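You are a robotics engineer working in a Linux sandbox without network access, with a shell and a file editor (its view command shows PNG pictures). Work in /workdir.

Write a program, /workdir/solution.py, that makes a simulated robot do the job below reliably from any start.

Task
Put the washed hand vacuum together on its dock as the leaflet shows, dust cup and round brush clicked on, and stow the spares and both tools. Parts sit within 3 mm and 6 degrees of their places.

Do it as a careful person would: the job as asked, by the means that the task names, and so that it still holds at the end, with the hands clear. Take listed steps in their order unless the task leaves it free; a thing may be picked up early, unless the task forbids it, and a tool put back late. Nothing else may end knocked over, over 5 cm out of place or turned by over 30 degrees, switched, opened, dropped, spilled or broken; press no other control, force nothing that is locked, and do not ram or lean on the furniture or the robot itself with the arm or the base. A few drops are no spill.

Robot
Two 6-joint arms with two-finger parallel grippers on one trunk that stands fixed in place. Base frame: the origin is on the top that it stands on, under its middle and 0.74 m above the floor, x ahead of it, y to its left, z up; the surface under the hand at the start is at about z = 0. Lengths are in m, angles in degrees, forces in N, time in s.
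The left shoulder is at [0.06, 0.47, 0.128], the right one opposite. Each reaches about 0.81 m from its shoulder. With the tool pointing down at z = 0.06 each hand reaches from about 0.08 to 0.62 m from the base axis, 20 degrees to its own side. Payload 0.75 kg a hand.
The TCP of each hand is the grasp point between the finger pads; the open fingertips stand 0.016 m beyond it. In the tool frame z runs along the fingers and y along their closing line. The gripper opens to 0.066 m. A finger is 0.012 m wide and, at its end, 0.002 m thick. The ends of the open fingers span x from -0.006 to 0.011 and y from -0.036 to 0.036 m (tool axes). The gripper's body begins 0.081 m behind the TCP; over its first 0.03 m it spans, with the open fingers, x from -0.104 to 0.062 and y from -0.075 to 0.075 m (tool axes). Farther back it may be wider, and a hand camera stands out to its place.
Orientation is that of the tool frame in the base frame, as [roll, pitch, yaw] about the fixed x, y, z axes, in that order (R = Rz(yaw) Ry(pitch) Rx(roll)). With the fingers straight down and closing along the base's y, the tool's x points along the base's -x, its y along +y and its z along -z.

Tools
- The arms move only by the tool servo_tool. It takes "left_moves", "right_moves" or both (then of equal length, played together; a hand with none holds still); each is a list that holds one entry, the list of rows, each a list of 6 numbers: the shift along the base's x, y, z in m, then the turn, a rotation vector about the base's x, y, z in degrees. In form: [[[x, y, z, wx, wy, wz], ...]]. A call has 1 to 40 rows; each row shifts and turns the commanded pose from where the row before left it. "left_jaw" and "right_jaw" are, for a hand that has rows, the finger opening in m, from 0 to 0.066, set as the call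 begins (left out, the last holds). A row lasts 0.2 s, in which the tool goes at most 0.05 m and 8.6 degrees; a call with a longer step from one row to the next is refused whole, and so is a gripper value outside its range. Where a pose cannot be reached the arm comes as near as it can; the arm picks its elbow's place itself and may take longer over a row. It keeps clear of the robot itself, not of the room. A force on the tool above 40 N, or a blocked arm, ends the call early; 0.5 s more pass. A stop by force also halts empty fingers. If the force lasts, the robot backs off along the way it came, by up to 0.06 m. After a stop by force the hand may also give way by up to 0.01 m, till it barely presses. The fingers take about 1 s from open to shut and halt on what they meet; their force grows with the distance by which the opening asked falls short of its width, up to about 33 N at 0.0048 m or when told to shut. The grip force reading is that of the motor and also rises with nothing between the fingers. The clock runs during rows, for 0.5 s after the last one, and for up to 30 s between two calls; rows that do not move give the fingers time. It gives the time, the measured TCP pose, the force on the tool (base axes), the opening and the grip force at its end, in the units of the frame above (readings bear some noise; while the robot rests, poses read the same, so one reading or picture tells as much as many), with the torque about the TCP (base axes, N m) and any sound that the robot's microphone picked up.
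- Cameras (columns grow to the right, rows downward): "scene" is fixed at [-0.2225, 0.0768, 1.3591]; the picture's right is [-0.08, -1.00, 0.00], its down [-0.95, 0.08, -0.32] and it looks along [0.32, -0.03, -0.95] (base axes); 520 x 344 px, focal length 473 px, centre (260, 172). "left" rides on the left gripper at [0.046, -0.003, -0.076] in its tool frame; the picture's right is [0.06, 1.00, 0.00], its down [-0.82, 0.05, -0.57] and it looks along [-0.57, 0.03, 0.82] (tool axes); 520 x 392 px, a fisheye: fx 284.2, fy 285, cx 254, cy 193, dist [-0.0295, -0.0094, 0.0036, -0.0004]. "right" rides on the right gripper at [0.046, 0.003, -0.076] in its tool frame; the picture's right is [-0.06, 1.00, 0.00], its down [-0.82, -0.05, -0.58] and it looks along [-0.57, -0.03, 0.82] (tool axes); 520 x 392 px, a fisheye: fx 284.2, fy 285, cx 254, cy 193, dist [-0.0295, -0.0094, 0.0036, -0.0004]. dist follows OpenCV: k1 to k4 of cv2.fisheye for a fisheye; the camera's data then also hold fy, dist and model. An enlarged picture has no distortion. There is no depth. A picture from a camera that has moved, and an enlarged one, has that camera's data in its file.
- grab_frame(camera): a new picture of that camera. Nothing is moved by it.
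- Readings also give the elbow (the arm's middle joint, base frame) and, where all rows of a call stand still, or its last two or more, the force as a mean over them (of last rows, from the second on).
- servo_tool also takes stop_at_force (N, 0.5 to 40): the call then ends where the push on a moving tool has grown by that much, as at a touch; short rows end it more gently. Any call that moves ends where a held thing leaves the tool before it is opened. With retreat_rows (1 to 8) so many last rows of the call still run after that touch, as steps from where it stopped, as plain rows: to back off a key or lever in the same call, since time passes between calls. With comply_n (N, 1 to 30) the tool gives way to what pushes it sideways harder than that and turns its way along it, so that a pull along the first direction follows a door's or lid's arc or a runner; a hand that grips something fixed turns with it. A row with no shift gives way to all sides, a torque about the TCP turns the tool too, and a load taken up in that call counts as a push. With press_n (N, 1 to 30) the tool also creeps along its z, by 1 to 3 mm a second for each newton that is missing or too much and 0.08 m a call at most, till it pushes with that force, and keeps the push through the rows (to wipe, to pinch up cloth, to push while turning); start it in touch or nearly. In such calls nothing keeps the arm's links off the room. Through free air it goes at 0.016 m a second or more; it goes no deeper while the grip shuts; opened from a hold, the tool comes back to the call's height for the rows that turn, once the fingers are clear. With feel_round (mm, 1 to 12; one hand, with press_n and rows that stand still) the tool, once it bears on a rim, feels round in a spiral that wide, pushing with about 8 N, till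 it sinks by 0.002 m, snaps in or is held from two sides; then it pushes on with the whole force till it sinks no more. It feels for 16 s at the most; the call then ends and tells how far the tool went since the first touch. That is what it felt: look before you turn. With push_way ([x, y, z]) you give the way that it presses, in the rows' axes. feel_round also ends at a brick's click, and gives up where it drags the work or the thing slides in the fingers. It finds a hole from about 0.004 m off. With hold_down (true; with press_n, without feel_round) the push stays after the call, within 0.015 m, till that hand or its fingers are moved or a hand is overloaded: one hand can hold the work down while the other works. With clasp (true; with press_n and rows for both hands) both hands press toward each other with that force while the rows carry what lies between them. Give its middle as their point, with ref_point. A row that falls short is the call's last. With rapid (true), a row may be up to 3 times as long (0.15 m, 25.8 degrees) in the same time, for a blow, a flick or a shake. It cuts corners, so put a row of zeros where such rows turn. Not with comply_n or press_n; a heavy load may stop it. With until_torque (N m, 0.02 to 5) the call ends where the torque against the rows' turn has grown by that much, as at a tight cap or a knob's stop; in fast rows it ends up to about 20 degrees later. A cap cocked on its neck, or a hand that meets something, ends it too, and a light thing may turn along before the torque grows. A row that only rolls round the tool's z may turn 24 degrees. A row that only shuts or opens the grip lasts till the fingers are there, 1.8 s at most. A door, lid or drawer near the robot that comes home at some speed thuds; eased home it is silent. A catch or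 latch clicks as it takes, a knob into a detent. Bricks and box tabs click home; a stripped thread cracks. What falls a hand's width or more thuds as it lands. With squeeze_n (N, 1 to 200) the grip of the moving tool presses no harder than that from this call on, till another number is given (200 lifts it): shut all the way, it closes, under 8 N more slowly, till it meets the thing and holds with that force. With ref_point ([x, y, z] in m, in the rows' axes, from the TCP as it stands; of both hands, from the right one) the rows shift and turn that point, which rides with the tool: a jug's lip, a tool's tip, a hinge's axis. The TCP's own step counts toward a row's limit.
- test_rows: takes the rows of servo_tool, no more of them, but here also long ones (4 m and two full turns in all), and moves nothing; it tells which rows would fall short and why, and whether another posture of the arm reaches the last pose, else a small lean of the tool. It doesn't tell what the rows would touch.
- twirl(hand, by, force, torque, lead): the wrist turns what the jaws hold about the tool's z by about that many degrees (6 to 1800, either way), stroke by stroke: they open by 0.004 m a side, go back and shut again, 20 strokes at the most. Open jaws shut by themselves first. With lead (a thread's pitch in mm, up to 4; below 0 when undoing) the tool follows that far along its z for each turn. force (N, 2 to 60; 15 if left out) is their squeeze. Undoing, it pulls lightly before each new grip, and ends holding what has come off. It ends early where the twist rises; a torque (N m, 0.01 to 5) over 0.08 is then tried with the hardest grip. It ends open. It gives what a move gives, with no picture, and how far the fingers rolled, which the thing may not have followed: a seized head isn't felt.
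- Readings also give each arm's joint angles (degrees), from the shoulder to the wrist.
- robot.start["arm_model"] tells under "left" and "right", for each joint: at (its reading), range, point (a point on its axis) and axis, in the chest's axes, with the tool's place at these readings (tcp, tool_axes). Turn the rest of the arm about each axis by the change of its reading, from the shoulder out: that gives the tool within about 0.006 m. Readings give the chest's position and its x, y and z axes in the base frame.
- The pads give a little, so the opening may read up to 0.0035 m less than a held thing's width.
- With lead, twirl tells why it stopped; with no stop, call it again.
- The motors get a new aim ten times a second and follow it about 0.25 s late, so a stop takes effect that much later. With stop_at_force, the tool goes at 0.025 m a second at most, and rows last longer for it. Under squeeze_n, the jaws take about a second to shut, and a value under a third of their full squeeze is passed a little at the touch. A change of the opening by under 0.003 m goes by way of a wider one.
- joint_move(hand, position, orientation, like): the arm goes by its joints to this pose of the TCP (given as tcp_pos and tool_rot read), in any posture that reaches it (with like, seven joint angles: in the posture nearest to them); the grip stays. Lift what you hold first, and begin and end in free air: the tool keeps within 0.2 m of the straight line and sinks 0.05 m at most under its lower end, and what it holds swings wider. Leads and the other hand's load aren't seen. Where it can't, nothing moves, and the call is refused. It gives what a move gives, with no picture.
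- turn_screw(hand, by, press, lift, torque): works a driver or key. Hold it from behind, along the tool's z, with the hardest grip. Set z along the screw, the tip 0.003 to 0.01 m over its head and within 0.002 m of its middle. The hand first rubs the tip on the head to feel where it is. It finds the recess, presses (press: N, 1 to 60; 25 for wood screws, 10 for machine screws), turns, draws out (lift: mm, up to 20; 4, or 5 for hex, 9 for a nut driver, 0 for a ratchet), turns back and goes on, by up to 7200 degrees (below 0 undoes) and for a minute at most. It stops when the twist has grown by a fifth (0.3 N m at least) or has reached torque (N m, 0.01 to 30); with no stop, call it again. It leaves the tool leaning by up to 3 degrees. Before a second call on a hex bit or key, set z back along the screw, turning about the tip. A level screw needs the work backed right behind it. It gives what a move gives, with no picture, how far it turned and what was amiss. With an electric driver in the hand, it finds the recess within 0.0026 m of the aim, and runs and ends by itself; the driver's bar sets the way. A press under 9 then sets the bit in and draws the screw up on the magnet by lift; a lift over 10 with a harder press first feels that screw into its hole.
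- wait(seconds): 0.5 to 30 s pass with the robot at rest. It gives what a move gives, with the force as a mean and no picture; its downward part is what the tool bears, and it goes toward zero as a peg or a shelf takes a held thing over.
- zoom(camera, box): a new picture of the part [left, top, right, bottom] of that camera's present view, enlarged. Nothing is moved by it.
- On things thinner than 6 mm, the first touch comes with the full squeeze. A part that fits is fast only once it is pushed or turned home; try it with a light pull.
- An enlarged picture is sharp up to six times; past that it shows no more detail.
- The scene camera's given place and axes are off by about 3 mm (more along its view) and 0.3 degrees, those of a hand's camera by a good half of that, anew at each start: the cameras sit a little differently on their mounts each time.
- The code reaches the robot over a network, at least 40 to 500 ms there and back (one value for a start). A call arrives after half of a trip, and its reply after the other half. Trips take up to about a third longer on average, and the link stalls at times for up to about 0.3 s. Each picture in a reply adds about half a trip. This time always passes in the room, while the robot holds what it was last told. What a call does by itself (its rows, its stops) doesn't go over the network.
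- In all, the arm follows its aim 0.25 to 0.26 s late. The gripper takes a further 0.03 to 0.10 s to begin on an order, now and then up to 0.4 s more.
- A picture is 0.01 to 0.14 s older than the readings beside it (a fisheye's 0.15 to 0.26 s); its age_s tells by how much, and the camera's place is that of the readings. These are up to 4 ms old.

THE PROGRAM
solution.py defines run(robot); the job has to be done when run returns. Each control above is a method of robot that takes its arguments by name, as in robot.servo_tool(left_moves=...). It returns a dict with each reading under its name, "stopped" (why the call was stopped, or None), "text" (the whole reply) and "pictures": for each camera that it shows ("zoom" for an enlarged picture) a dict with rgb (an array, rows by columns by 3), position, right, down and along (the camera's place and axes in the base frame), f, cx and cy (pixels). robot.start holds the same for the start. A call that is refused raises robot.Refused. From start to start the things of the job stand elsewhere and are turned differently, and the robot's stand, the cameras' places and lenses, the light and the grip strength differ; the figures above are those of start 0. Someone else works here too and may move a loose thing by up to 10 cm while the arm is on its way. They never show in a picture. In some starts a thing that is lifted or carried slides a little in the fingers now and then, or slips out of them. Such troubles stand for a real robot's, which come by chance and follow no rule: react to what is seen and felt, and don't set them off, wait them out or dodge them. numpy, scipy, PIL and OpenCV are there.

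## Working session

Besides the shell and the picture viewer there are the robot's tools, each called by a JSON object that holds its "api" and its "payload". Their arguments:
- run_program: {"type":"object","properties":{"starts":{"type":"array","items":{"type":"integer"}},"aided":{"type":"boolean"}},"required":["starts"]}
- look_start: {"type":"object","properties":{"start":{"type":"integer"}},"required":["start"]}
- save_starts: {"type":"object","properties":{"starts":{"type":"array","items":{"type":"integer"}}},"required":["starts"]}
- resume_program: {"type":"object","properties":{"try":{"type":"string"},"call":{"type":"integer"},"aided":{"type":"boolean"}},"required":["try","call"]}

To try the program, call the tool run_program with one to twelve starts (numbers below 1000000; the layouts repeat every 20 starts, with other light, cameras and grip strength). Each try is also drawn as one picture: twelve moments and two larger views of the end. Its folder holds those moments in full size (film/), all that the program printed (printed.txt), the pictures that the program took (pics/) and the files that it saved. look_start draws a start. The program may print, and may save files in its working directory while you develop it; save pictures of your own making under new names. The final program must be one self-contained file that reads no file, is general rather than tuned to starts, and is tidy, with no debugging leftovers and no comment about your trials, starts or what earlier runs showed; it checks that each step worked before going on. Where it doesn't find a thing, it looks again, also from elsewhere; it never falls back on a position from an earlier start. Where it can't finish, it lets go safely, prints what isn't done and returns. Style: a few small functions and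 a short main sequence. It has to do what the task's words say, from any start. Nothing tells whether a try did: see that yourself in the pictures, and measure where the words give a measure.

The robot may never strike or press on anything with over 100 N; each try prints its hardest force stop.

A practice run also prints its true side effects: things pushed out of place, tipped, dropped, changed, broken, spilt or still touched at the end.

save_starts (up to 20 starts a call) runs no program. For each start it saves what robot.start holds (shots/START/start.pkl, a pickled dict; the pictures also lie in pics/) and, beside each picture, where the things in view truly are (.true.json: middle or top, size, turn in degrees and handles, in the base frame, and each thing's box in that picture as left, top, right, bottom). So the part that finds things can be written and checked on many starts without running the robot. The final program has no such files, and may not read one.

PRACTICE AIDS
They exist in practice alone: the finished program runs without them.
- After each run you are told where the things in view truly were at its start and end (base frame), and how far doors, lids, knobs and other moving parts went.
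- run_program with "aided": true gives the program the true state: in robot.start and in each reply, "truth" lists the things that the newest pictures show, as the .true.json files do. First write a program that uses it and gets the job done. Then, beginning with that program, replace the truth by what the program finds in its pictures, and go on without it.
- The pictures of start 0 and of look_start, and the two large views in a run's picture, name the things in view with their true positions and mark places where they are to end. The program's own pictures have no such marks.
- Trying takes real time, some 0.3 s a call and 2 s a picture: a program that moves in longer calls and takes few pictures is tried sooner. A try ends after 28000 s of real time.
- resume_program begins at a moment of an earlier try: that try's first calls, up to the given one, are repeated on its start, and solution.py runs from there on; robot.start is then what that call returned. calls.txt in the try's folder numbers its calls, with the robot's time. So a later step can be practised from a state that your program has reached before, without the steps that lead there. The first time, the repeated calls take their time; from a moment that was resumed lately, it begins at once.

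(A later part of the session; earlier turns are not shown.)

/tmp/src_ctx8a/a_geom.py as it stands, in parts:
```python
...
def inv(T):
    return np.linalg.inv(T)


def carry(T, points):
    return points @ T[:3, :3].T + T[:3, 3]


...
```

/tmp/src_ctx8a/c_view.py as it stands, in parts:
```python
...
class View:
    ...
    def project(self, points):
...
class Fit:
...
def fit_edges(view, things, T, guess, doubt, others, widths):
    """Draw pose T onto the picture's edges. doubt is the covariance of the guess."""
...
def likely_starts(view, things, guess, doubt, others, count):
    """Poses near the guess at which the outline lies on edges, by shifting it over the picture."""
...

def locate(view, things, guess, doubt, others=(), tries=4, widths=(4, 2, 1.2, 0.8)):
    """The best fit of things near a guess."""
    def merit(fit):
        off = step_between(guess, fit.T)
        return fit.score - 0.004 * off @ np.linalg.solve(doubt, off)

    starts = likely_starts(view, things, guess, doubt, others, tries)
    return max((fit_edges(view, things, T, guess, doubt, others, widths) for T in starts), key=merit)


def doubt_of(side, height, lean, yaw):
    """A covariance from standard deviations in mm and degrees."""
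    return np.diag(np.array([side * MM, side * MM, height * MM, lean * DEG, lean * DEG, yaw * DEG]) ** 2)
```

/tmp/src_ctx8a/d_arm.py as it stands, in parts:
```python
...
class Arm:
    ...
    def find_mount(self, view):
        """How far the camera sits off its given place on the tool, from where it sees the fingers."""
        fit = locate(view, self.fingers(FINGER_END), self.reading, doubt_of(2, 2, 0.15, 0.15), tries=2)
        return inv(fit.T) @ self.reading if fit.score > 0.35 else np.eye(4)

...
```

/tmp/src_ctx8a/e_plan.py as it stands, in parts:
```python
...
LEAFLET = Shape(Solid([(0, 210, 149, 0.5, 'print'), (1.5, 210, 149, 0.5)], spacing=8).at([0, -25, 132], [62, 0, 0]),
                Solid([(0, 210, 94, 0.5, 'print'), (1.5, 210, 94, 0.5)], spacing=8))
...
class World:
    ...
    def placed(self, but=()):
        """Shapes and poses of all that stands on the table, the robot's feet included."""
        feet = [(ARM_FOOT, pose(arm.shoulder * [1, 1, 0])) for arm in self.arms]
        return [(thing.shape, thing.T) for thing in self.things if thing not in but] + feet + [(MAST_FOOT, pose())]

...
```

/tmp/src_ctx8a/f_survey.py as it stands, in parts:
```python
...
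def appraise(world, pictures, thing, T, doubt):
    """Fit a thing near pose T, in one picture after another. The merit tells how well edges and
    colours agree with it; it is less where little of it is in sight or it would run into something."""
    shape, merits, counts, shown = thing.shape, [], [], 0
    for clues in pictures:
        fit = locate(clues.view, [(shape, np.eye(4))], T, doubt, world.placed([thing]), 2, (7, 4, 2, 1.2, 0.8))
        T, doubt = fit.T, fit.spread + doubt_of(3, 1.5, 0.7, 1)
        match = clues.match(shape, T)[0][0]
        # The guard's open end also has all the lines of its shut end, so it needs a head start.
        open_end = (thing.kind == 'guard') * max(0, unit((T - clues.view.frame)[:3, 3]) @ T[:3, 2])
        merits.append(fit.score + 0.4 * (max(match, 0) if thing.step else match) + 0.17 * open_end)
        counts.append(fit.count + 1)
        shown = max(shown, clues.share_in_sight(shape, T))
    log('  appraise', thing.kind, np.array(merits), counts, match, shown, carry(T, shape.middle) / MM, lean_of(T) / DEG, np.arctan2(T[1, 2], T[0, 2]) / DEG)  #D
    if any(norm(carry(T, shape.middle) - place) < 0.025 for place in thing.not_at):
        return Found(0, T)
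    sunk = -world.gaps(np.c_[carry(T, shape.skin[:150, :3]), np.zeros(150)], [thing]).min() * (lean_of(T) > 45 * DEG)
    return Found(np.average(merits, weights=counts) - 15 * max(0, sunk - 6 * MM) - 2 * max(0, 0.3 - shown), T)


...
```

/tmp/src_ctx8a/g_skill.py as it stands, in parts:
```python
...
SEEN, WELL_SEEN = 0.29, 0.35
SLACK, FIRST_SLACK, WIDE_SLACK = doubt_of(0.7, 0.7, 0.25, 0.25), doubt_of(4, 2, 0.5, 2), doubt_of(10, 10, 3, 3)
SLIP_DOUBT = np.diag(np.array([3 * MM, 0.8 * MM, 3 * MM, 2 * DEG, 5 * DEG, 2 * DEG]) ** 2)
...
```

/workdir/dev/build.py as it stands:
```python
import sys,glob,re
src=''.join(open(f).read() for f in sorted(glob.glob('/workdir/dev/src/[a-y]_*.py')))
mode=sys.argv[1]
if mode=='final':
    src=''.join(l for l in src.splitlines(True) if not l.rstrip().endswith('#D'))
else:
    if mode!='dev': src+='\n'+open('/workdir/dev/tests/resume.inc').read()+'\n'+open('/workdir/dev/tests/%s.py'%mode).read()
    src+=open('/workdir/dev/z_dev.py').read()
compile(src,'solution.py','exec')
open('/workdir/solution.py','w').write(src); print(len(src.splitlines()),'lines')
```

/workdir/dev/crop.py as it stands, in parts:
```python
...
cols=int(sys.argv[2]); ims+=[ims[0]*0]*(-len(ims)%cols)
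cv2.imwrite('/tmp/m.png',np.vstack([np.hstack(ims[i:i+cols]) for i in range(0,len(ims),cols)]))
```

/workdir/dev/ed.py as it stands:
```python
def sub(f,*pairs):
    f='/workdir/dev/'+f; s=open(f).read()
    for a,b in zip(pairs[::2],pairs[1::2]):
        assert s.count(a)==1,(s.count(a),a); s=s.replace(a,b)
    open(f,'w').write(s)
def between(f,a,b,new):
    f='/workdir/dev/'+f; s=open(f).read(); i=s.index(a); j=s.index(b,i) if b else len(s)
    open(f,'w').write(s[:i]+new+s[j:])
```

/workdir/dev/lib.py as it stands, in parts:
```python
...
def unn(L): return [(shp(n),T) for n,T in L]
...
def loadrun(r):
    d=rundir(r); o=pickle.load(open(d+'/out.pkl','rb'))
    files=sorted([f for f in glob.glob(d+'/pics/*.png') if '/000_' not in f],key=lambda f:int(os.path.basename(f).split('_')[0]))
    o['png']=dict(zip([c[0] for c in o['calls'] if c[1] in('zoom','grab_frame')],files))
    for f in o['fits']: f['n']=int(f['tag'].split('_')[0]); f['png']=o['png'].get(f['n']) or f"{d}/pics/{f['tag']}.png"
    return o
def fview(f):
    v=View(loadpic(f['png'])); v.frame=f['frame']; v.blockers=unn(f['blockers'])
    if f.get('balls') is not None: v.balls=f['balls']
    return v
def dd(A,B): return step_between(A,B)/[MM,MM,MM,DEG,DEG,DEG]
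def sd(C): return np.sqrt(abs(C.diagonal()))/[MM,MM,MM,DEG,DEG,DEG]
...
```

```bash
cd /workdir/dev; export OPENBLAS_NUM_THREADS=1; python3 - <<'E'
from ed import *
sub('src/c_view.py',"""tries=4, widths=(4, 2, 1.2, 0.8)):
    \"\"\"The best fit of things near a guess.\"\"\"""","""tries=(4, 2), widths=(4, 2, 1.2, 0.8)):
    \"\"\"The best fit of things near a guess. Each round of tries sets out from the best pose so far.\"\"\"""",
"""    starts = likely_starts(view, things, guess, doubt, others, tries)
    return max((fit_edges(view, things, T, guess, doubt, others, widths) for T in starts), key=merit)
""","""    best = Fit(guess, -1, doubt, 0)
    for count in tries:
        starts = likely_starts(view, things, best.T, doubt, others, count)
        best = max(best, *(fit_edges(view, things, T, guess, doubt, others, widths) for T in starts), key=merit)
    return best
""")
sub('src/d_arm.py',"tries=2)","tries=[2])")
sub('src/f_survey.py',"world.placed([thing]), 2, (7","world.placed([thing]), [2], (7")
E
cat > /tmp/t.py <<'E'
from lib import *
np.set_printoptions(precision=1,suppress=True)
o=loadrun('26:154')
for f in o['fits']:
    if f['n'] in(499,500,501) and f['things'][0][0]=='filter':
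        for ex in (0,5):
            b=locate(fview(f),unn(f['things']),f['guess'],f['doubt']+doubt_of(0,0,ex,0),unn(f['others']))
            print(f['n'],ex,f['score'],b.score,dd(f['guess'],b.T),sd(f['doubt']))
        print([ (t['tilt'],t['centre']) for t in f['truth'] if 'filter' in t['name']])
E
python3 - < /tmp/t.py; grep -h ' grip ' ../runs/026*/log.txt ../runs/021*/log.txt | tr -d '[]' | awk '{a=sqrt($9*$9+$10*$10); if(a>4) print $1,$4,$5,$6,$7,$8,$9,$10,$11}' | head -40; grep -h ' grip ' ../runs/026*/log.txt ../runs/021*/log.txt | wc -l
```

```text
499 0 0.9300968529952932 0.9402894921306069 [ 0.   1.1 -0.6  0.4 -0.4 -0.5] [2.9 4.5 3.  4.5 3.  2. ]
499 5 0.9300968529952932 0.7188444081764318 [-1.9 -1.5  0.7 -2.5  1.8  0.5] [2.9 4.5 3.  4.5 3.  2. ]
[(3, [0.312, 0.108, 0.087])]
499 0 0.7159026320310606 0.7161750413983343 [-1.7 -0.  -0.2 -0.8  1.4  0.6] [2.9 4.5 3.  4.5 3.  2. ]
499 5 0.7159026320310606 0.716196554989392 [-1.7 -0.  -0.3 -0.8  1.3  0.5] [2.9 4.5 3.  4.5 3.  2. ]
[(3, [0.312, 0.108, 0.087])]
499 0 0.9125653530352001 0.934468318666292 [ 4.   9.3  8.   9.3 -4.8 -0.4] [2.9 4.5 3.  4.5 3.  2. ]
499 5 0.9125653530352001 0.5514309643594452 [-1.6  0.   5.8 -1.4  1.3 -0.3] [2.9 4.5 3.  4.5 3.  2. ]
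[(3, [0.312, 0.108, 0.087])]
499 0 0.6984764784900818 0.6984764784900818 [ 4.7 11.8  1.8  9.5 -3.9 -0.3] [2.9 4.5 3.  4.5 3.  2. ]
499 5 0.6984764784900818 0.38013203899515197 [ 0.4  0.8  3.2 -2.4  0.6  0.1] [2.9 4.5 3.  4.5 3.  2. ]
[(3, [0.312, 0.108, 0.087])]
500 0 0.28934768353199536 0.2917435087173956 [ 2.4  0.1 -1.2 -1.   1.4  0.2] [2.1 2.1 2.6 1.7 1.7 2.4]
500 5 0.28934768353199536 0.7439801236312373 [ -2.8  -6.7   0.4 -11.2   4.6  -0. ] [2.1 2.1 2.6 1.7 1.7 2.4]
[(3, [0.312, 0.107, 0.087])]
501 0 0.28123720243097877 0.28123720243097877 [ 2.   0.1 -1.2  0.2  2.1  0.3] [10.2 10.2 10.3  3.4  3.5  3.9]
501 5 0.28123720243097877 0.7512477851397162 [ -2.9  -6.8   0.4 -11.2   4.7   0. ] [10.2 10.2 10.3  3.4  3.5  3.9]
[(3, [0.312, 0.107, 0.087])]
499 0.93 82 3.02 7.94 -0.85 7.81 -3.55 -0.52
1019
```

```bash
cd /workdir/dev; python3 - <<'E'
from ed import *
sub('src/g_skill.py',"doubt_of(10, 10, 3, 3)","doubt_of(10, 10, 6, 3)")
E
ls ../runs | head -20; ls ../runs/001*/pics | head -40; ls ../runs/026_start141/film
```

```text
002_start7
003_start7
004_start4
004_start6
004_start9
005_start29
006_start19
006_start7
007_start6
008_start6
009_start2
009_start7
010_start2
010_start7
011_start2
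011_start7
012_start0
012_start11
012_start14
012_start7
00_0s.png
01_43s.png
02_78s.png
03_135s.png
04_183s.png
05_273s.png
06_368s.png
07_492s.png
08_556s.png
09_670s.png
10_765s.png
11_833s.pngls: cannot access '../runs/001*/pics': No such file or directory
```

View /workdir/runs/026_start141/film.png

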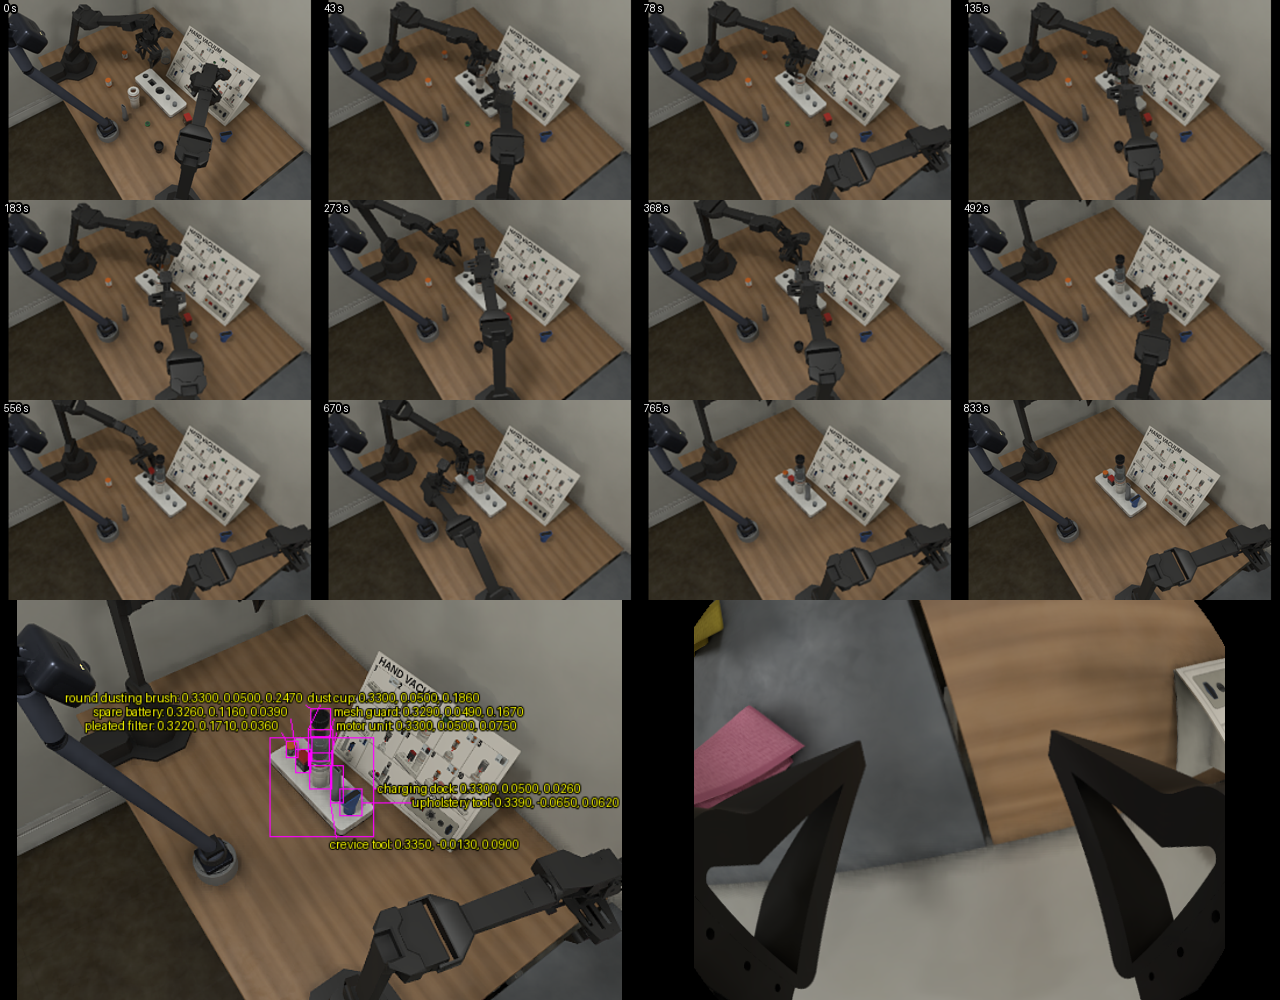

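```bash
cd /workdir/dev; export OPENBLAS_NUM_THREADS=1; cat > /tmp/t.py <<'E'
from lib import *
ims={}
for d in sorted(glob.glob('/workdir/runs/02[156]*')+glob.glob('/workdir/runs/019*')):
    st=int(d.split('start')[1]); r=d.split('/')[-1][:3]+':%d'%st
    try: o=loadrun(r)
    except Exception: continue
    fs=[f for f in o['fits'] if f['things'][0][0]=='LEAFLET']
    if not fs: continue
    f=max(fs,key=lambda f:f['score']); v=fview(f); P=f['T']@inv(LEAFLET.solids[0].inward)
    x,y=np.meshgrid(np.linspace(-.21,.21,480),np.linspace(.149,-.149,340))
    u=v.project(carry(P,np.dstack([x,y,0*x]))).astype(np.float32); q=np.ptp(u[...,0])*np.ptp(u[...,1])*f['score']
    im=cv2.remap(v.rgb[...,::-1].copy(),u,None,cv2.INTER_CUBIC); im=(im*230/np.percentile(im,90)).clip(0,255).astype(np.uint8)
    cv2.putText(im,str(st),(400,24),0,0.8,(0,0,255),2)
    if st%20 not in ims or q>ims[st%20][0]: ims[st%20]=(q,im)
print(sorted(ims)); L=[ims[k][1] for k in sorted(ims)]; L+=[L[0]*0]*(-len(L)%4)
cv2.imwrite('/tmp/m.png',np.vstack([np.hstack(L[i:i+4]) for i in range(0,len(L),4)]))
E
timeout 500 python3 - < /tmp/t.py
```

```text
[0, 1, 2, 3, 4, 5, 6, 7, 8, 9, 10, 11, 12, 13, 14, 15, 16, 17, 18, 19]
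```

View /tmp/m.png

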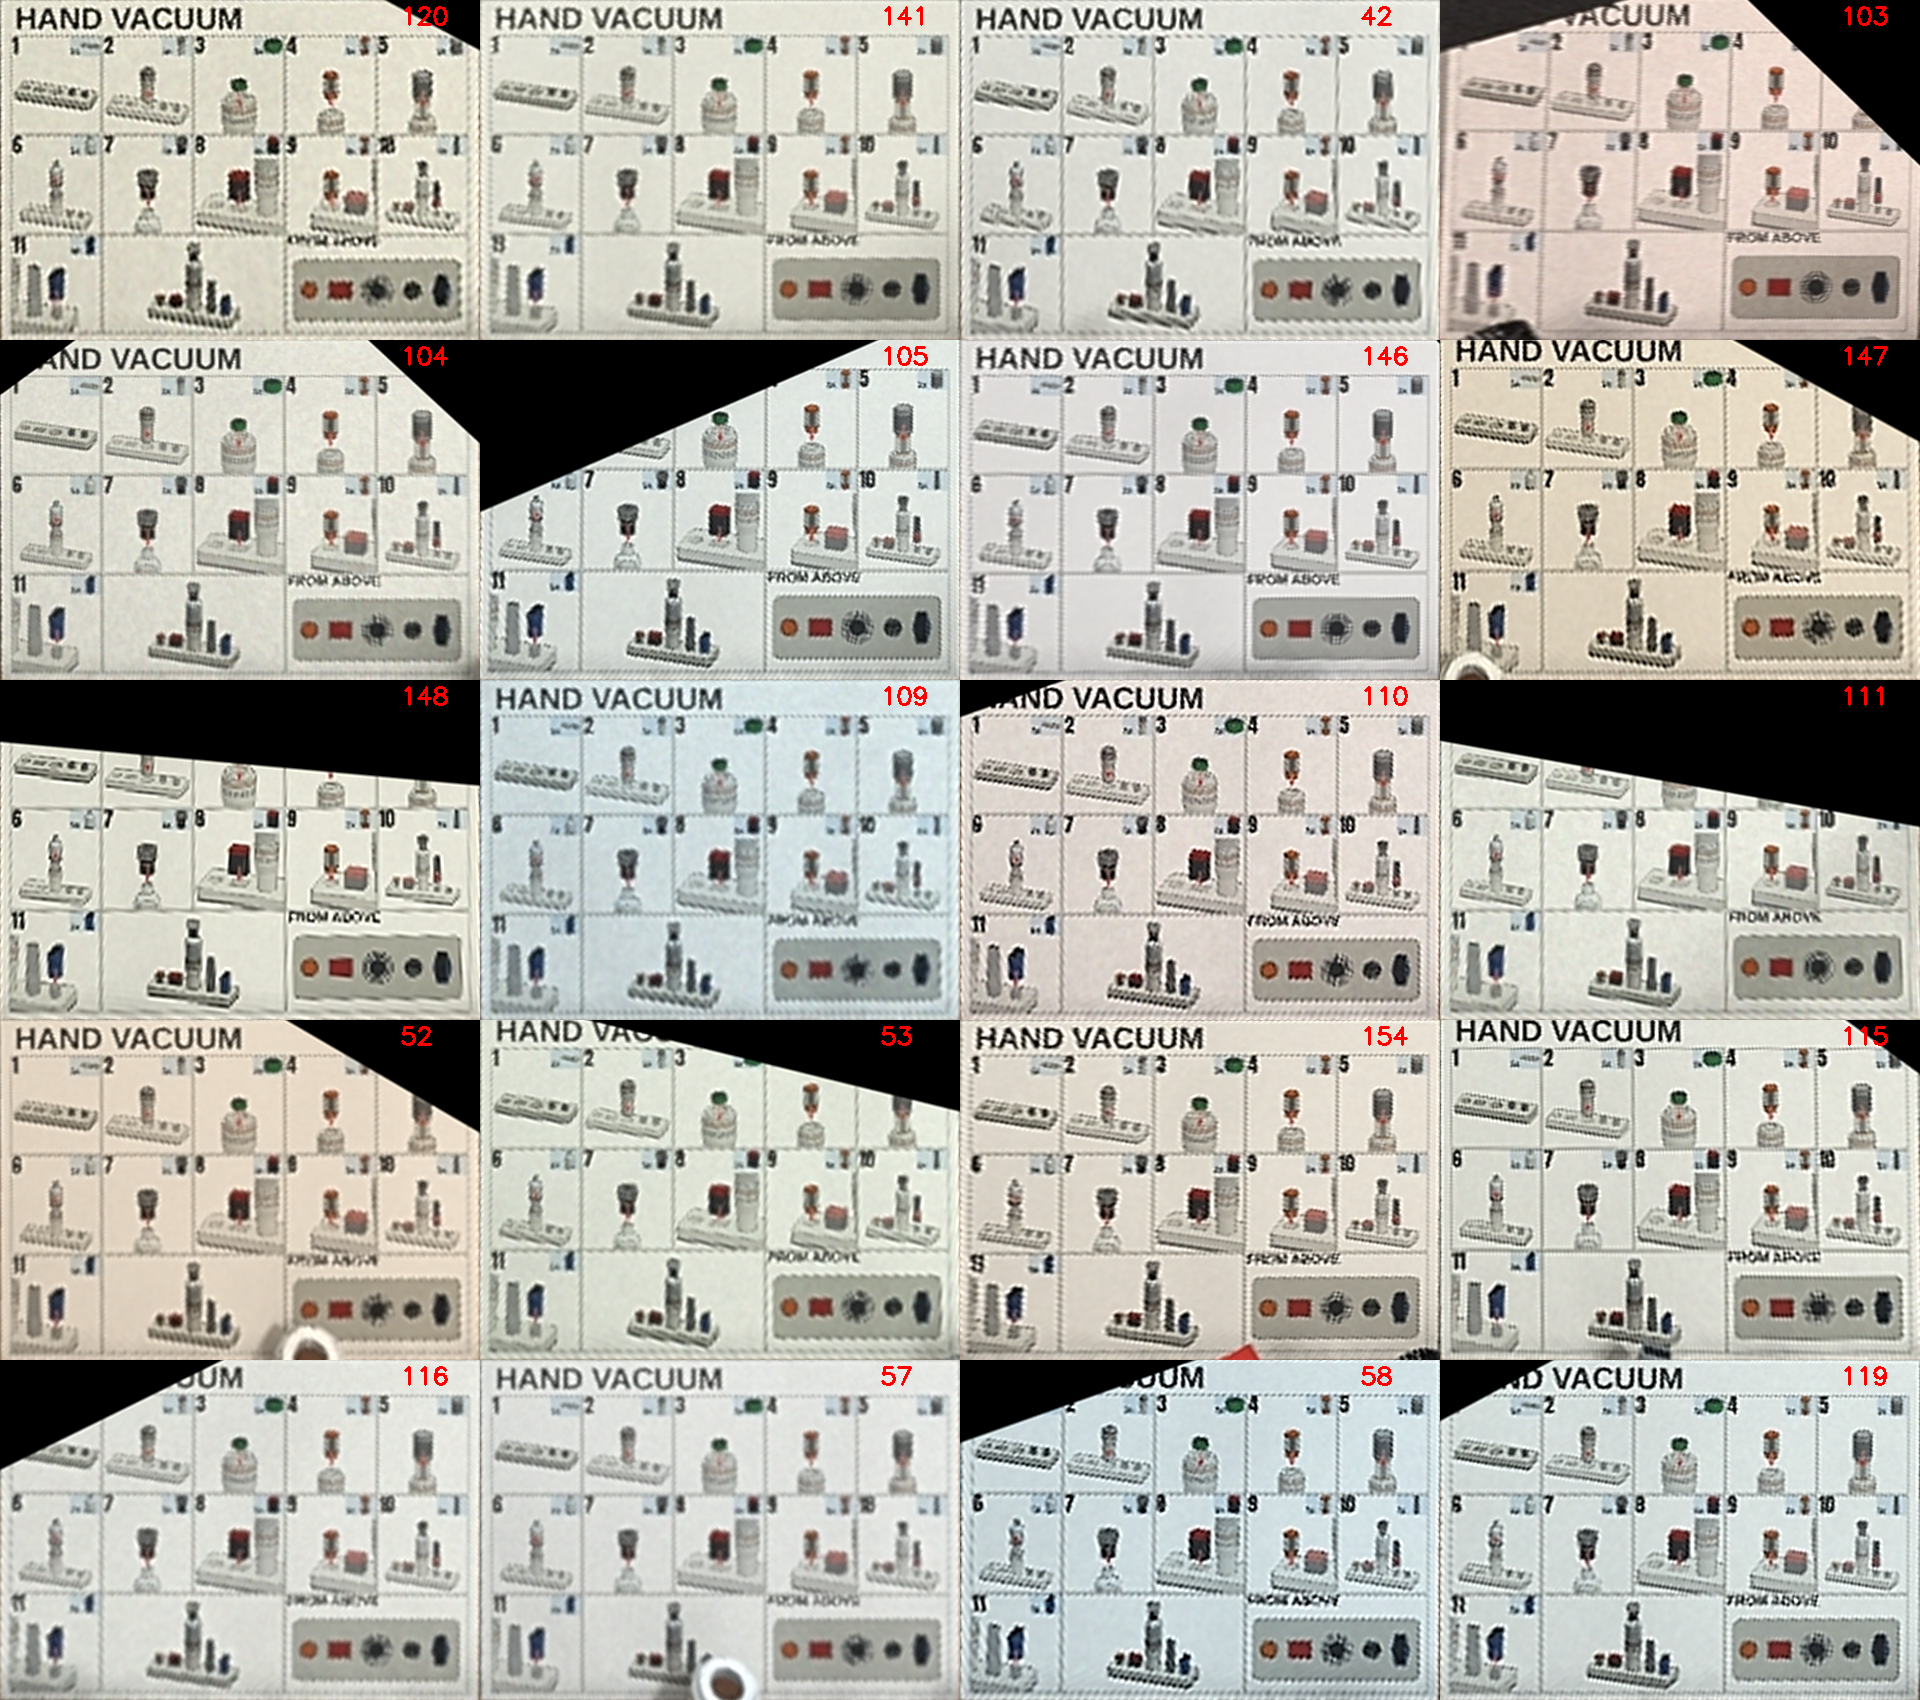

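```bash
cd /workdir/dev; export OPENBLAS_NUM_THREADS=1; grep -n "len(f\['k'\])" *.py; python3 build.py dev; timeout 500 python3 smoke.py 5 | tail -3; df -h /workdir | tail -1
```

```text
1902 lines
The hand vacuum is together on its dock, and the spares and tools are stowed.
calls 470 sim 396 real 22 cpu 21
5 mot:0 dis:1 fil:0 gua:1 cup:1 bru:0 bat:inf >5 bat:2 fil:0 cre:2 uph:0
/dev/vda        252G   11G   72G  13% /
```

{"api": "run_program", "payload": {"starts": [151,152,153,155,156,157,158,159,121,54,168,169], "aided": true}}

```text
start 151: the program ran to its end; ended at 839 s after 671 calls; force stops 0; side effects: none; picture: runs/027_start151/film.png
truly, at the start (base frame, m): charging dock middle [0.317, 0.044, 0.026], turned -92.0 degrees; motor unit middle [0.141, 0.207, 0.067], turned -19.0 degrees; scent disc middle [0.184, 0.046, 0.006], turned -100.0 degrees; pleated filter middle [0.068, -0.11, 0.028], turned 63.0 degrees; mesh guard middle [0.195, -0.209, 0.026], turned -126.0 degrees; spare battery middle [0.329, -0.234, 0.031], turned 167.0 degrees; pleated filter middle [0.252, 0.275, 0.028], turned -178.0 degrees; crevice tool middle [0.004, -0.132, 0.058], turned 96.0 degrees; upholstery tool middle [0.301, -0.357, 0.03], turned 45.0 degrees; dust cup middle [0.083, 0.116, 0.053], turned -136.0 degrees; round dusting brush middle [0.168, -0.061, 0.028], turned -53.0 degrees; leaflet middle [0.52, -0.137, 0.133], turned -91.0 degrees
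truly, at the end (base frame, m): charging dock middle [0.317, 0.044, 0.026], turned -92.0 degrees; motor unit middle [0.317, 0.044, 0.075], turned -6.0 degrees; pleated filter middle [0.322, 0.166, 0.036], turned 119.0 degrees; mesh guard middle [0.316, 0.043, 0.167], turned 120.0 degrees; spare battery middle [0.319, 0.109, 0.039], turned 88.0 degrees; crevice tool middle [0.314, -0.019, 0.09], turned 88.0 degrees; upholstery tool middle [0.313, -0.071, 0.062], turned 88.0 degrees; dust cup middle [0.317, 0.044, 0.186], turned -110.0 degrees; round dusting brush middle [0.317, 0.044, 0.247], turned -68.0 degrees; leaflet middle [0.52, -0.137, 0.133], turned -91.0 degrees
Setback: the disc slipped out of the fingers.
Setback: the brush is not where it was.
The hand vacuum is together on its dock, and the spares and tools are stowed.
calls 671 sim 838 real 1385 cpu 113

start 152: the program ran to its end; ended at 801 s after 626 calls; force stops 0; side effects: none; picture: runs/027_start152/film.png
truly, at the start (base frame, m): charging dock middle [0.384, 0.09, 0.026], turned -90.0 degrees; motor unit middle [0.485, 0.049, 0.067], turned -101.0 degrees; scent disc middle [0.113, -0.051, 0.006], turned 173.0 degrees; pleated filter middle [0.138, 0.266, 0.028], turned 51.0 degrees; mesh guard middle [0.195, 0.008, 0.026], turned 178.0 degrees; spare battery middle [0.175, 0.135, 0.031], turned 89.0 degrees; pleated filter middle [0.121, 0.054, 0.028], turned 141.0 degrees; crevice tool middle [0.424, -0.152, 0.058], turned -65.0 degrees; upholstery tool middle [0.35, -0.145, 0.03], turned -134.0 degrees; dust cup middle [0.376, 0.327, 0.053], turned 139.0 degrees; round dusting brush middle [0.139, -0.147, 0.028], turned -113.0 degrees; leaflet middle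 [0.632, 0.1, 0.133], turned -89.0 degrees
truly, at the end (base frame, m): charging dock middle [0.384, 0.09, 0.026], turned -90.0 degrees; motor unit middle [0.385, 0.09, 0.075], turned -100.0 degrees; pleated filter middle [0.385, 0.211, 0.036], turned 68.0 degrees; mesh guard middle [0.385, 0.09, 0.167], turned -157.0 degrees; spare battery middle [0.385, 0.155, 0.039], turned 90.0 degrees; crevice tool middle [0.385, 0.026, 0.09], turned -90.0 degrees; upholstery tool middle [0.385, -0.026, 0.062], turned -90.0 degrees; dust cup middle [0.385, 0.09, 0.186], turned 113.0 degrees; round dusting brush middle [0.385, 0.09, 0.247], turned -80.0 degrees
Setback: the battery slipped out of the fingers.
The hand vacuum is together on its dock, and the spares and tools are stowed.
calls 626 sim 800 real 1330 cpu 119

start 153: the program ran to its end; ended at 1000 s after 630 calls; force stops 0; side effects: none; picture: runs/027_start153/film.png
truly, at the start (base frame, m): charging dock middle [0.383, 0.101, 0.026], turned -91.0 degrees; motor unit middle [0.312, 0.327, 0.067], turned -90.0 degrees; scent disc middle [0.196, 0.038, 0.006], turned -12.0 degrees; pleated filter middle [0.207, 0.222, 0.028], turned 148.0 degrees; mesh guard middle [0.485, -0.072, 0.026], turned -174.0 degrees; spare battery middle [0.241, 0.15, 0.031], turned 69.0 degrees; pleated filter middle [0.251, -0.006, 0.028], turned 103.0 degrees; crevice tool middle [0.414, -0.124, 0.058], turned -169.0 degrees; upholstery tool middle [0.467, -0.25, 0.03], turned -129.0 degrees; dust cup middle [0.46, 0.348, 0.053], turned -54.0 degrees; round dusting brush middle [0.293, -0.232, 0.028], turned 158.0 degrees; leaflet middle [0.623, 0.125, 0.133], turned -91.0 degrees
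truly, at the end (base frame, m): charging dock middle [0.383, 0.101, 0.026], turned -91.0 degrees; motor unit middle [0.383, 0.1, 0.075], turned -109.0 degrees; pleated filter middle [0.385, 0.222, 0.036], turned 164.0 degrees; mesh guard middle [0.384, 0.098, 0.167], turned -160.0 degrees; spare battery middle [0.384, 0.166, 0.039], turned -90.0 degrees; crevice tool middle [0.382, 0.037, 0.09], turned -91.0 degrees; upholstery tool middle [0.381, -0.015, 0.062], turned -91.0 degrees; dust cup middle [0.383, 0.1, 0.186], turned -77.0 degrees; round dusting brush middle [0.383, 0.1, 0.247], turned 174.0 degrees
The hand vacuum is together on its dock, and the spares and tools are stowed.
calls 630 sim 996 real 1423 cpu 91

start 155: the program ran to its end; ended at 919 s after 703 calls; force stops 0; side effects: none; picture: runs/027_start155/film.png
truly, at the start (base frame, m): charging dock middle [0.375, -0.017, 0.026], turned -93.0 degrees; motor unit middle [0.212, 0.258, 0.067], turned 112.0 degrees; scent disc middle [0.243, -0.027, 0.006], turned 152.0 degrees; pleated filter middle [0.522, 0.27, 0.028], turned -27.0 degrees; mesh guard middle [0.306, 0.208, 0.026], turned -53.0 degrees; spare battery middle [0.53, -0.353, 0.031], turned 21.0 degrees; pleated filter middle [0.158, -0.058, 0.028], turned -116.0 degrees; crevice tool middle [0.493, 0.035, 0.058], turned 78.0 degrees; upholstery tool middle [0.482, -0.088, 0.03], turned 39.0 degrees; dust cup middle [0.388, 0.322, 0.053], turned -73.0 degrees; round dusting brush middle [0.49, -0.255, 0.028], turned 60.0 degrees; leaflet middle [0.633, -0.01, 0.133], turned -90.0 degrees
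truly, at the end (base frame, m): charging dock middle [0.375, -0.017, 0.026], turned -93.0 degrees; motor unit middle [0.376, -0.017, 0.075], turned 107.0 degrees; pleated filter middle [0.381, 0.104, 0.036], turned -45.0 degrees; mesh guard middle [0.376, -0.018, 0.167], turned -119.0 degrees; spare battery middle [0.379, 0.048, 0.039], turned 88.0 degrees; crevice tool middle [0.372, -0.08, 0.09], turned 88.0 degrees; upholstery tool middle [0.369, -0.133, 0.062], turned 88.0 degrees; dust cup middle [0.376, -0.017, 0.186], turned -149.0 degrees; round dusting brush middle [0.376, -0.017, 0.247], turned 136.0 degrees
The hand vacuum is together on its dock, and the spares and tools are stowed.
calls 703 sim 917 real 1485 cpu 121

start 156: the program ran to its end; ended at 1241 s after 824 calls; force stops 0; side effects: none; picture: runs/027_start156/film.png
truly, at the start (base frame, m): charging dock middle [0.382, 0.113, 0.026], turned -102.0 degrees; motor unit middle [0.379, 0.445, 0.067], turned 125.0 degrees; scent disc middle [0.261, -0.193, 0.006], turned 11.0 degrees; pleated filter middle [0.141, 0.26, 0.028], turned 171.0 degrees; mesh guard middle [0.055, 0.251, 0.026], turned 153.0 degrees; spare battery middle [0.211, -0.234, 0.031], turned 92.0 degrees; pleated filter middle [0.225, 0.099, 0.028], turned -148.0 degrees; crevice tool middle [0.233, -0.117, 0.058], turned 134.0 degrees; upholstery tool middle [0.348, -0.229, 0.03], turned 90.0 degrees; dust cup middle [0.308, 0.326, 0.053], turned 92.0 degrees; round dusting brush middle [0.194, 0.034, 0.028], turned 115.0 degrees; leaflet middle [0.583, 0.04, 0.133], turned -90.0 degrees
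truly, at the end (base frame, m): charging dock middle [0.382, 0.113, 0.026], turned -102.0 degrees; motor unit middle [0.383, 0.112, 0.075], turned 91.0 degrees; pleated filter middle [0.409, 0.231, 0.036], turned -170.0 degrees; mesh guard middle [0.383, 0.111, 0.167], turned -166.0 degrees; spare battery middle [0.396, 0.177, 0.039], turned 77.0 degrees; crevice tool middle [0.369, 0.051, 0.09], turned 78.0 degrees; upholstery tool middle [0.358, 0.0, 0.062], turned 78.0 degrees; dust cup middle [0.383, 0.112, 0.186], turned 52.0 degrees; round dusting brush middle [0.383, 0.112, 0.247], turned 148.0 degrees
Setback: the filter is not where it was.
Setback: the cup slipped out of the fingers.
The hand vacuum is together on its dock, and the spares and tools are stowed.
calls 824 sim 1237 real 1703 cpu 146

start 157: the program ran to its end; ended at 1255 s after 792 calls; force stops 0; side effects: none; picture: runs/027_start157/film.png
truly, at the start (base frame, m): charging dock middle [0.3, 0.096, 0.026], turned -92.0 degrees; motor unit middle [0.408, 0.128, 0.067], turned 81.0 degrees; scent disc middle [0.161, 0.007, 0.006], turned 118.0 degrees; pleated filter middle [0.304, 0.352, 0.028], turned 58.0 degrees; mesh guard middle [0.269, -0.111, 0.026], turned 117.0 degrees; spare battery middle [0.405, -0.107, 0.031], turned -158.0 degrees; pleated filter middle [0.16, 0.063, 0.028], turned 123.0 degrees; crevice tool middle [0.358, -0.162, 0.058], turned 81.0 degrees; upholstery tool middle [0.384, -0.261, 0.03], turned -171.0 degrees; dust cup middle [0.237, 0.419, 0.053], turned 172.0 degrees; round dusting brush middle [0.127, 0.209, 0.028], turned -112.0 degrees; leaflet middle [0.557, 0.107, 0.133], turned -91.0 degrees
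truly, at the end (base frame, m): charging dock middle [0.301, 0.096, 0.026], turned -92.0 degrees; motor unit middle [0.3, 0.095, 0.075], turned 66.0 degrees; pleated filter middle [0.305, 0.217, 0.036], turned 78.0 degrees; mesh guard middle [0.3, 0.095, 0.167], turned 22.0 degrees; spare battery middle [0.303, 0.161, 0.039], turned -92.0 degrees; crevice tool middle [0.299, 0.032, 0.09], turned 88.0 degrees; upholstery tool middle [0.297, -0.02, 0.062], turned -93.0 degrees; dust cup middle [0.3, 0.095, 0.186], turned -167.0 degrees; round dusting brush middle [0.3, 0.095, 0.247], turned -73.0 degrees
Setback: the guard is not where it was.
Setback: the cup slipped out of the fingers.
Setback: the cup slipped out of the fingers.
The hand vacuum is together on its dock, and the spares and tools are stowed.
calls 792 sim 1252 real 1702 cpu 158

start 158: the program ran to its end; ended at 1164 s after 641 calls; force stops 0; side effects: none; picture: runs/027_start158/film.png
truly, at the start (base frame, m): charging dock middle [0.385, 0.028, 0.026], turned -79.0 degrees; motor unit middle [0.307, 0.24, 0.067], turned -93.0 degrees; scent disc middle [0.196, -0.053, 0.006], turned 37.0 degrees; pleated filter middle [0.242, 0.303, 0.028], turned -60.0 degrees; mesh guard middle [0.239, 0.011, 0.026], turned -165.0 degrees; spare battery middle [0.097, -0.055, 0.031], turned -57.0 degrees; pleated filter middle [0.399, 0.249, 0.028], turned 55.0 degrees; crevice tool middle [0.232, -0.13, 0.058], turned -141.0 degrees; upholstery tool middle [0.342, -0.234, 0.03], turned 78.0 degrees; dust cup middle [0.121, 0.156, 0.053], turned 91.0 degrees; round dusting brush middle [0.201, 0.097, 0.028], turned 15.0 degrees; leaflet middle [0.586, 0.042, 0.133], turned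 -90.0 degrees
truly, at the end (base frame, m): charging dock middle [0.385, 0.028, 0.026], turned -79.0 degrees; motor unit middle [0.385, 0.028, 0.075], turned -97.0 degrees; pleated filter middle [0.362, 0.147, 0.036], turned -49.0 degrees; mesh guard middle [0.384, 0.028, 0.167], turned -143.0 degrees; spare battery middle [0.373, 0.092, 0.039], turned 101.0 degrees; crevice tool middle [0.398, -0.035, 0.09], turned -79.0 degrees; upholstery tool middle [0.408, -0.085, 0.062], turned 101.0 degrees; dust cup middle [0.386, 0.029, 0.187], turned 155.0 degrees; round dusting brush middle [0.386, 0.029, 0.248], turned 144.0 degrees
The hand vacuum is together on its dock, and the spares and tools are stowed.
calls 641 sim 1158 real 1548 cpu 102

start 159: the program ran to its end; ended at 908 s after 696 calls; force stops 0; side effects: none; picture: runs/027_start159/film.png
truly, at the start (base frame, m): charging dock middle [0.37, -0.015, 0.026], turned -91.0 degrees; motor unit middle [0.18, 0.154, 0.067], turned -60.0 degrees; scent disc middle [0.263, -0.051, 0.006], turned -82.0 degrees; pleated filter middle [0.507, 0.292, 0.028], turned -164.0 degrees; mesh guard middle [0.177, 0.267, 0.026], turned 92.0 degrees; spare battery middle [0.47, -0.232, 0.031], turned -95.0 degrees; pleated filter middle [0.302, 0.224, 0.028], turned 36.0 degrees; crevice tool middle [0.199, -0.242, 0.058], turned 154.0 degrees; upholstery tool middle [0.489, -0.362, 0.03], turned 3.0 degrees; dust cup middle [0.474, 0.219, 0.053], turned 89.0 degrees; round dusting brush middle [0.15, 0.033, 0.028], turned 70.0 degrees; leaflet middle [0.624, -0.012, 0.133], turned -92.0 degrees
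truly, at the end (base frame, m): charging dock middle [0.37, -0.015, 0.026], turned -91.0 degrees; motor unit middle [0.369, -0.016, 0.075], turned -51.0 degrees; mesh guard middle [0.371, -0.018, 0.167], turned -15.0 degrees; spare battery middle [0.371, 0.05, 0.039], turned -92.0 degrees; pleated filter middle [0.373, 0.106, 0.036], turned 6.0 degrees; crevice tool middle [0.368, -0.079, 0.09], turned 89.0 degrees; upholstery tool middle [0.366, -0.131, 0.062], turned 88.0 degrees; dust cup middle [0.369, -0.016, 0.186], turned 21.0 degrees; round dusting brush middle [0.369, -0.016, 0.247], turned 77.0 degrees
Setback: the filter is not where it was.
The hand vacuum is together on its dock, and the spares and tools are stowed.
calls 696 sim 906 real 1470 cpu 128

start 121: the program ran to its end; ended at 970 s after 641 calls; force stops 0; side effects: none; picture: runs/027_start121/film.png
truly, at the start (base frame, m): charging dock middle [0.33, 0.05, 0.026], turned -86.0 degrees; motor unit middle [0.186, 0.061, 0.067], turned -115.0 degrees; scent disc middle [0.178, -0.065, 0.006], turned -32.0 degrees; pleated filter middle [0.139, 0.244, 0.028], turned 131.0 degrees; mesh guard middle [0.305, -0.256, 0.026], turned 91.0 degrees; spare battery middle [0.34, -0.167, 0.031], turned 76.0 degrees; pleated filter middle [0.308, 0.364, 0.028], turned -179.0 degrees; crevice tool middle [0.108, 0.022, 0.058], turned 103.0 degrees; upholstery tool middle [0.426, -0.334, 0.03], turned -113.0 degrees; dust cup middle [0.488, 0.221, 0.053], turned 102.0 degrees; round dusting brush middle [0.147, -0.207, 0.028], turned 42.0 degrees; leaflet middle [0.546, -0.066, 0.133], turned -83.0 degrees
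truly, at the end (base frame, m): charging dock middle [0.33, 0.05, 0.026], turned -86.0 degrees; motor unit middle [0.331, 0.05, 0.075], turned -95.0 degrees; pleated filter middle [0.322, 0.171, 0.036], turned 136.0 degrees; mesh guard middle [0.331, 0.05, 0.167], turned 68.0 degrees; spare battery middle [0.325, 0.116, 0.039], turned 94.0 degrees; crevice tool middle [0.335, -0.014, 0.09], turned 94.0 degrees; upholstery tool middle [0.339, -0.065, 0.062], turned -86.0 degrees; dust cup middle [0.331, 0.05, 0.186], turned 48.0 degrees; round dusting brush middle [0.331, 0.05, 0.247], turned 76.0 degrees
Setback: the cup is not where it was.
The hand vacuum is together on its dock, and the spares and tools are stowed.
calls 641 sim 966 real 1416 cpu 120

start 54: the program ran to its end; ended at 1313 s after 903 calls; force stops 1, the hardest at 40 N; side effects: none; picture: runs/027_start54/film.png
truly, at the start (base frame, m): charging dock middle [0.314, -0.01, 0.026], turned -89.0 degrees; motor unit middle [0.327, 0.21, 0.067], turned 145.0 degrees; scent disc middle [0.443, 0.295, 0.006], turned 169.0 degrees; pleated filter middle [0.184, 0.426, 0.028], turned -39.0 degrees; mesh guard middle [0.14, 0.048, 0.026], turned -107.0 degrees; spare battery middle [0.42, -0.042, 0.031], turned -46.0 degrees; pleated filter middle [0.114, 0.114, 0.028], turned -19.0 degrees; crevice tool middle [0.53, -0.233, 0.058], turned 13.0 degrees; upholstery tool middle [0.233, -0.255, 0.03], turned 0.0 degrees; dust cup middle [0.287, 0.332, 0.053], turned 130.0 degrees; round dusting brush middle [0.415, -0.19, 0.028], turned 93.0 degrees; leaflet middle [0.572, 0.029, 0.133], turned -92.0 degrees
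truly, at the end (base frame, m): charging dock middle [0.314, -0.01, 0.026], turned -89.0 degrees; motor unit middle [0.314, -0.01, 0.075], turned 133.0 degrees; pleated filter middle [0.312, 0.111, 0.036], turned -87.0 degrees; mesh guard middle [0.314, -0.011, 0.167], turned -121.0 degrees; spare battery middle [0.313, 0.056, 0.039], turned -88.0 degrees; crevice tool middle [0.315, -0.073, 0.09], turned 91.0 degrees; upholstery tool middle [0.316, -0.126, 0.062], turned 91.0 degrees; dust cup middle [0.314, -0.01, 0.186], turned 91.0 degrees; round dusting brush middle [0.314, -0.01, 0.247], turned 78.0 degrees
Setback: the filter is not where it was.
Setback: the filter does not go in.
Setback: the filter is not where it was.
The hand vacuum is together on its dock, and the spares and tools are stowed.
calls 903 sim 1310 real 1956 cpu 145

start 168: the program ran to its end; ended at 1060 s after 642 calls; force stops 0; side effects: none; picture: runs/027_start168/film.png
truly, at the start (base frame, m): charging dock middle [0.425, -0.053, 0.026], turned -90.0 degrees; motor unit middle [0.169, 0.091, 0.067], turned -46.0 degrees; scent disc middle [0.401, 0.264, 0.006], turned -60.0 degrees; pleated filter middle [0.557, 0.302, 0.028], turned -68.0 degrees; mesh guard middle [0.088, -0.127, 0.026], turned 123.0 degrees; spare battery middle [0.14, -0.278, 0.031], turned 20.0 degrees; pleated filter middle [0.29, 0.178, 0.028], turned -108.0 degrees; crevice tool middle [0.398, -0.362, 0.058], turned -92.0 degrees; upholstery tool middle [0.335, -0.385, 0.03], turned 73.0 degrees; dust cup middle [0.213, 0.2, 0.053], turned 114.0 degrees; round dusting brush middle [0.286, -0.119, 0.028], turned 48.0 degrees; leaflet middle [0.621, -0.036, 0.133], turned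 -87.0 degrees
truly, at the end (base frame, m): charging dock middle [0.425, -0.053, 0.026], turned -90.0 degrees; motor unit middle [0.425, -0.052, 0.075], turned -77.0 degrees; mesh guard middle [0.424, -0.053, 0.167], turned 114.0 degrees; spare battery middle [0.425, 0.013, 0.039], turned -91.0 degrees; pleated filter middle [0.426, 0.068, 0.036], turned -143.0 degrees; crevice tool middle [0.425, -0.116, 0.09], turned -90.0 degrees; upholstery tool middle [0.425, -0.168, 0.062], turned 89.0 degrees; dust cup middle [0.425, -0.052, 0.186], turned 86.0 degrees; round dusting brush middle [0.425, -0.052, 0.247], turned 88.0 degrees
The hand vacuum is together on its dock, and the spares and tools are stowed.
calls 642 sim 1055 real 1469 cpu 101

start 169: the program ran to its end; ended at 890 s after 613 calls; force stops 0; side effects: none; picture: runs/027_start169/film.png
truly, at the start (base frame, m): charging dock middle [0.239, 0.045, 0.026], turned 90.0 degrees; motor unit middle [0.308, 0.426, 0.067], turned 111.0 degrees; scent disc middle [0.15, 0.254, 0.006], turned -129.0 degrees; pleated filter middle [0.234, 0.331, 0.028], turned 14.0 degrees; mesh guard middle [0.088, 0.243, 0.026], turned 12.0 degrees; spare battery middle [0.116, 0.162, 0.031], turned 56.0 degrees; pleated filter middle [0.355, 0.244, 0.028], turned 124.0 degrees; crevice tool middle [0.356, -0.002, 0.058], turned -96.0 degrees; upholstery tool middle [0.088, 0.02, 0.03], turned 41.0 degrees; dust cup middle [0.006, 0.251, 0.053], turned -29.0 degrees; round dusting brush middle [0.298, -0.18, 0.028], turned 172.0 degrees; leaflet middle [0.52, 0.12, 0.133], turned -92.0 degrees
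truly, at the end (base frame, m): charging dock middle [0.239, 0.045, 0.026], turned 90.0 degrees; motor unit middle [0.24, 0.044, 0.075], turned 67.0 degrees; pleated filter middle [0.24, -0.076, 0.036], turned -169.0 degrees; mesh guard middle [0.239, 0.045, 0.167], turned 98.0 degrees; spare battery middle [0.24, -0.02, 0.039], turned 90.0 degrees; crevice tool middle [0.239, 0.109, 0.09], turned -90.0 degrees; upholstery tool middle [0.239, 0.16, 0.062], turned 90.0 degrees; dust cup middle [0.24, 0.044, 0.186], turned 17.0 degrees; round dusting brush middle [0.24, 0.044, 0.247], turned -115.0 degrees
Setback: the filter is not where it was.
The hand vacuum is together on its dock, and the spares and tools are stowed.
calls 613 sim 887 real 1367 cpu 99
```

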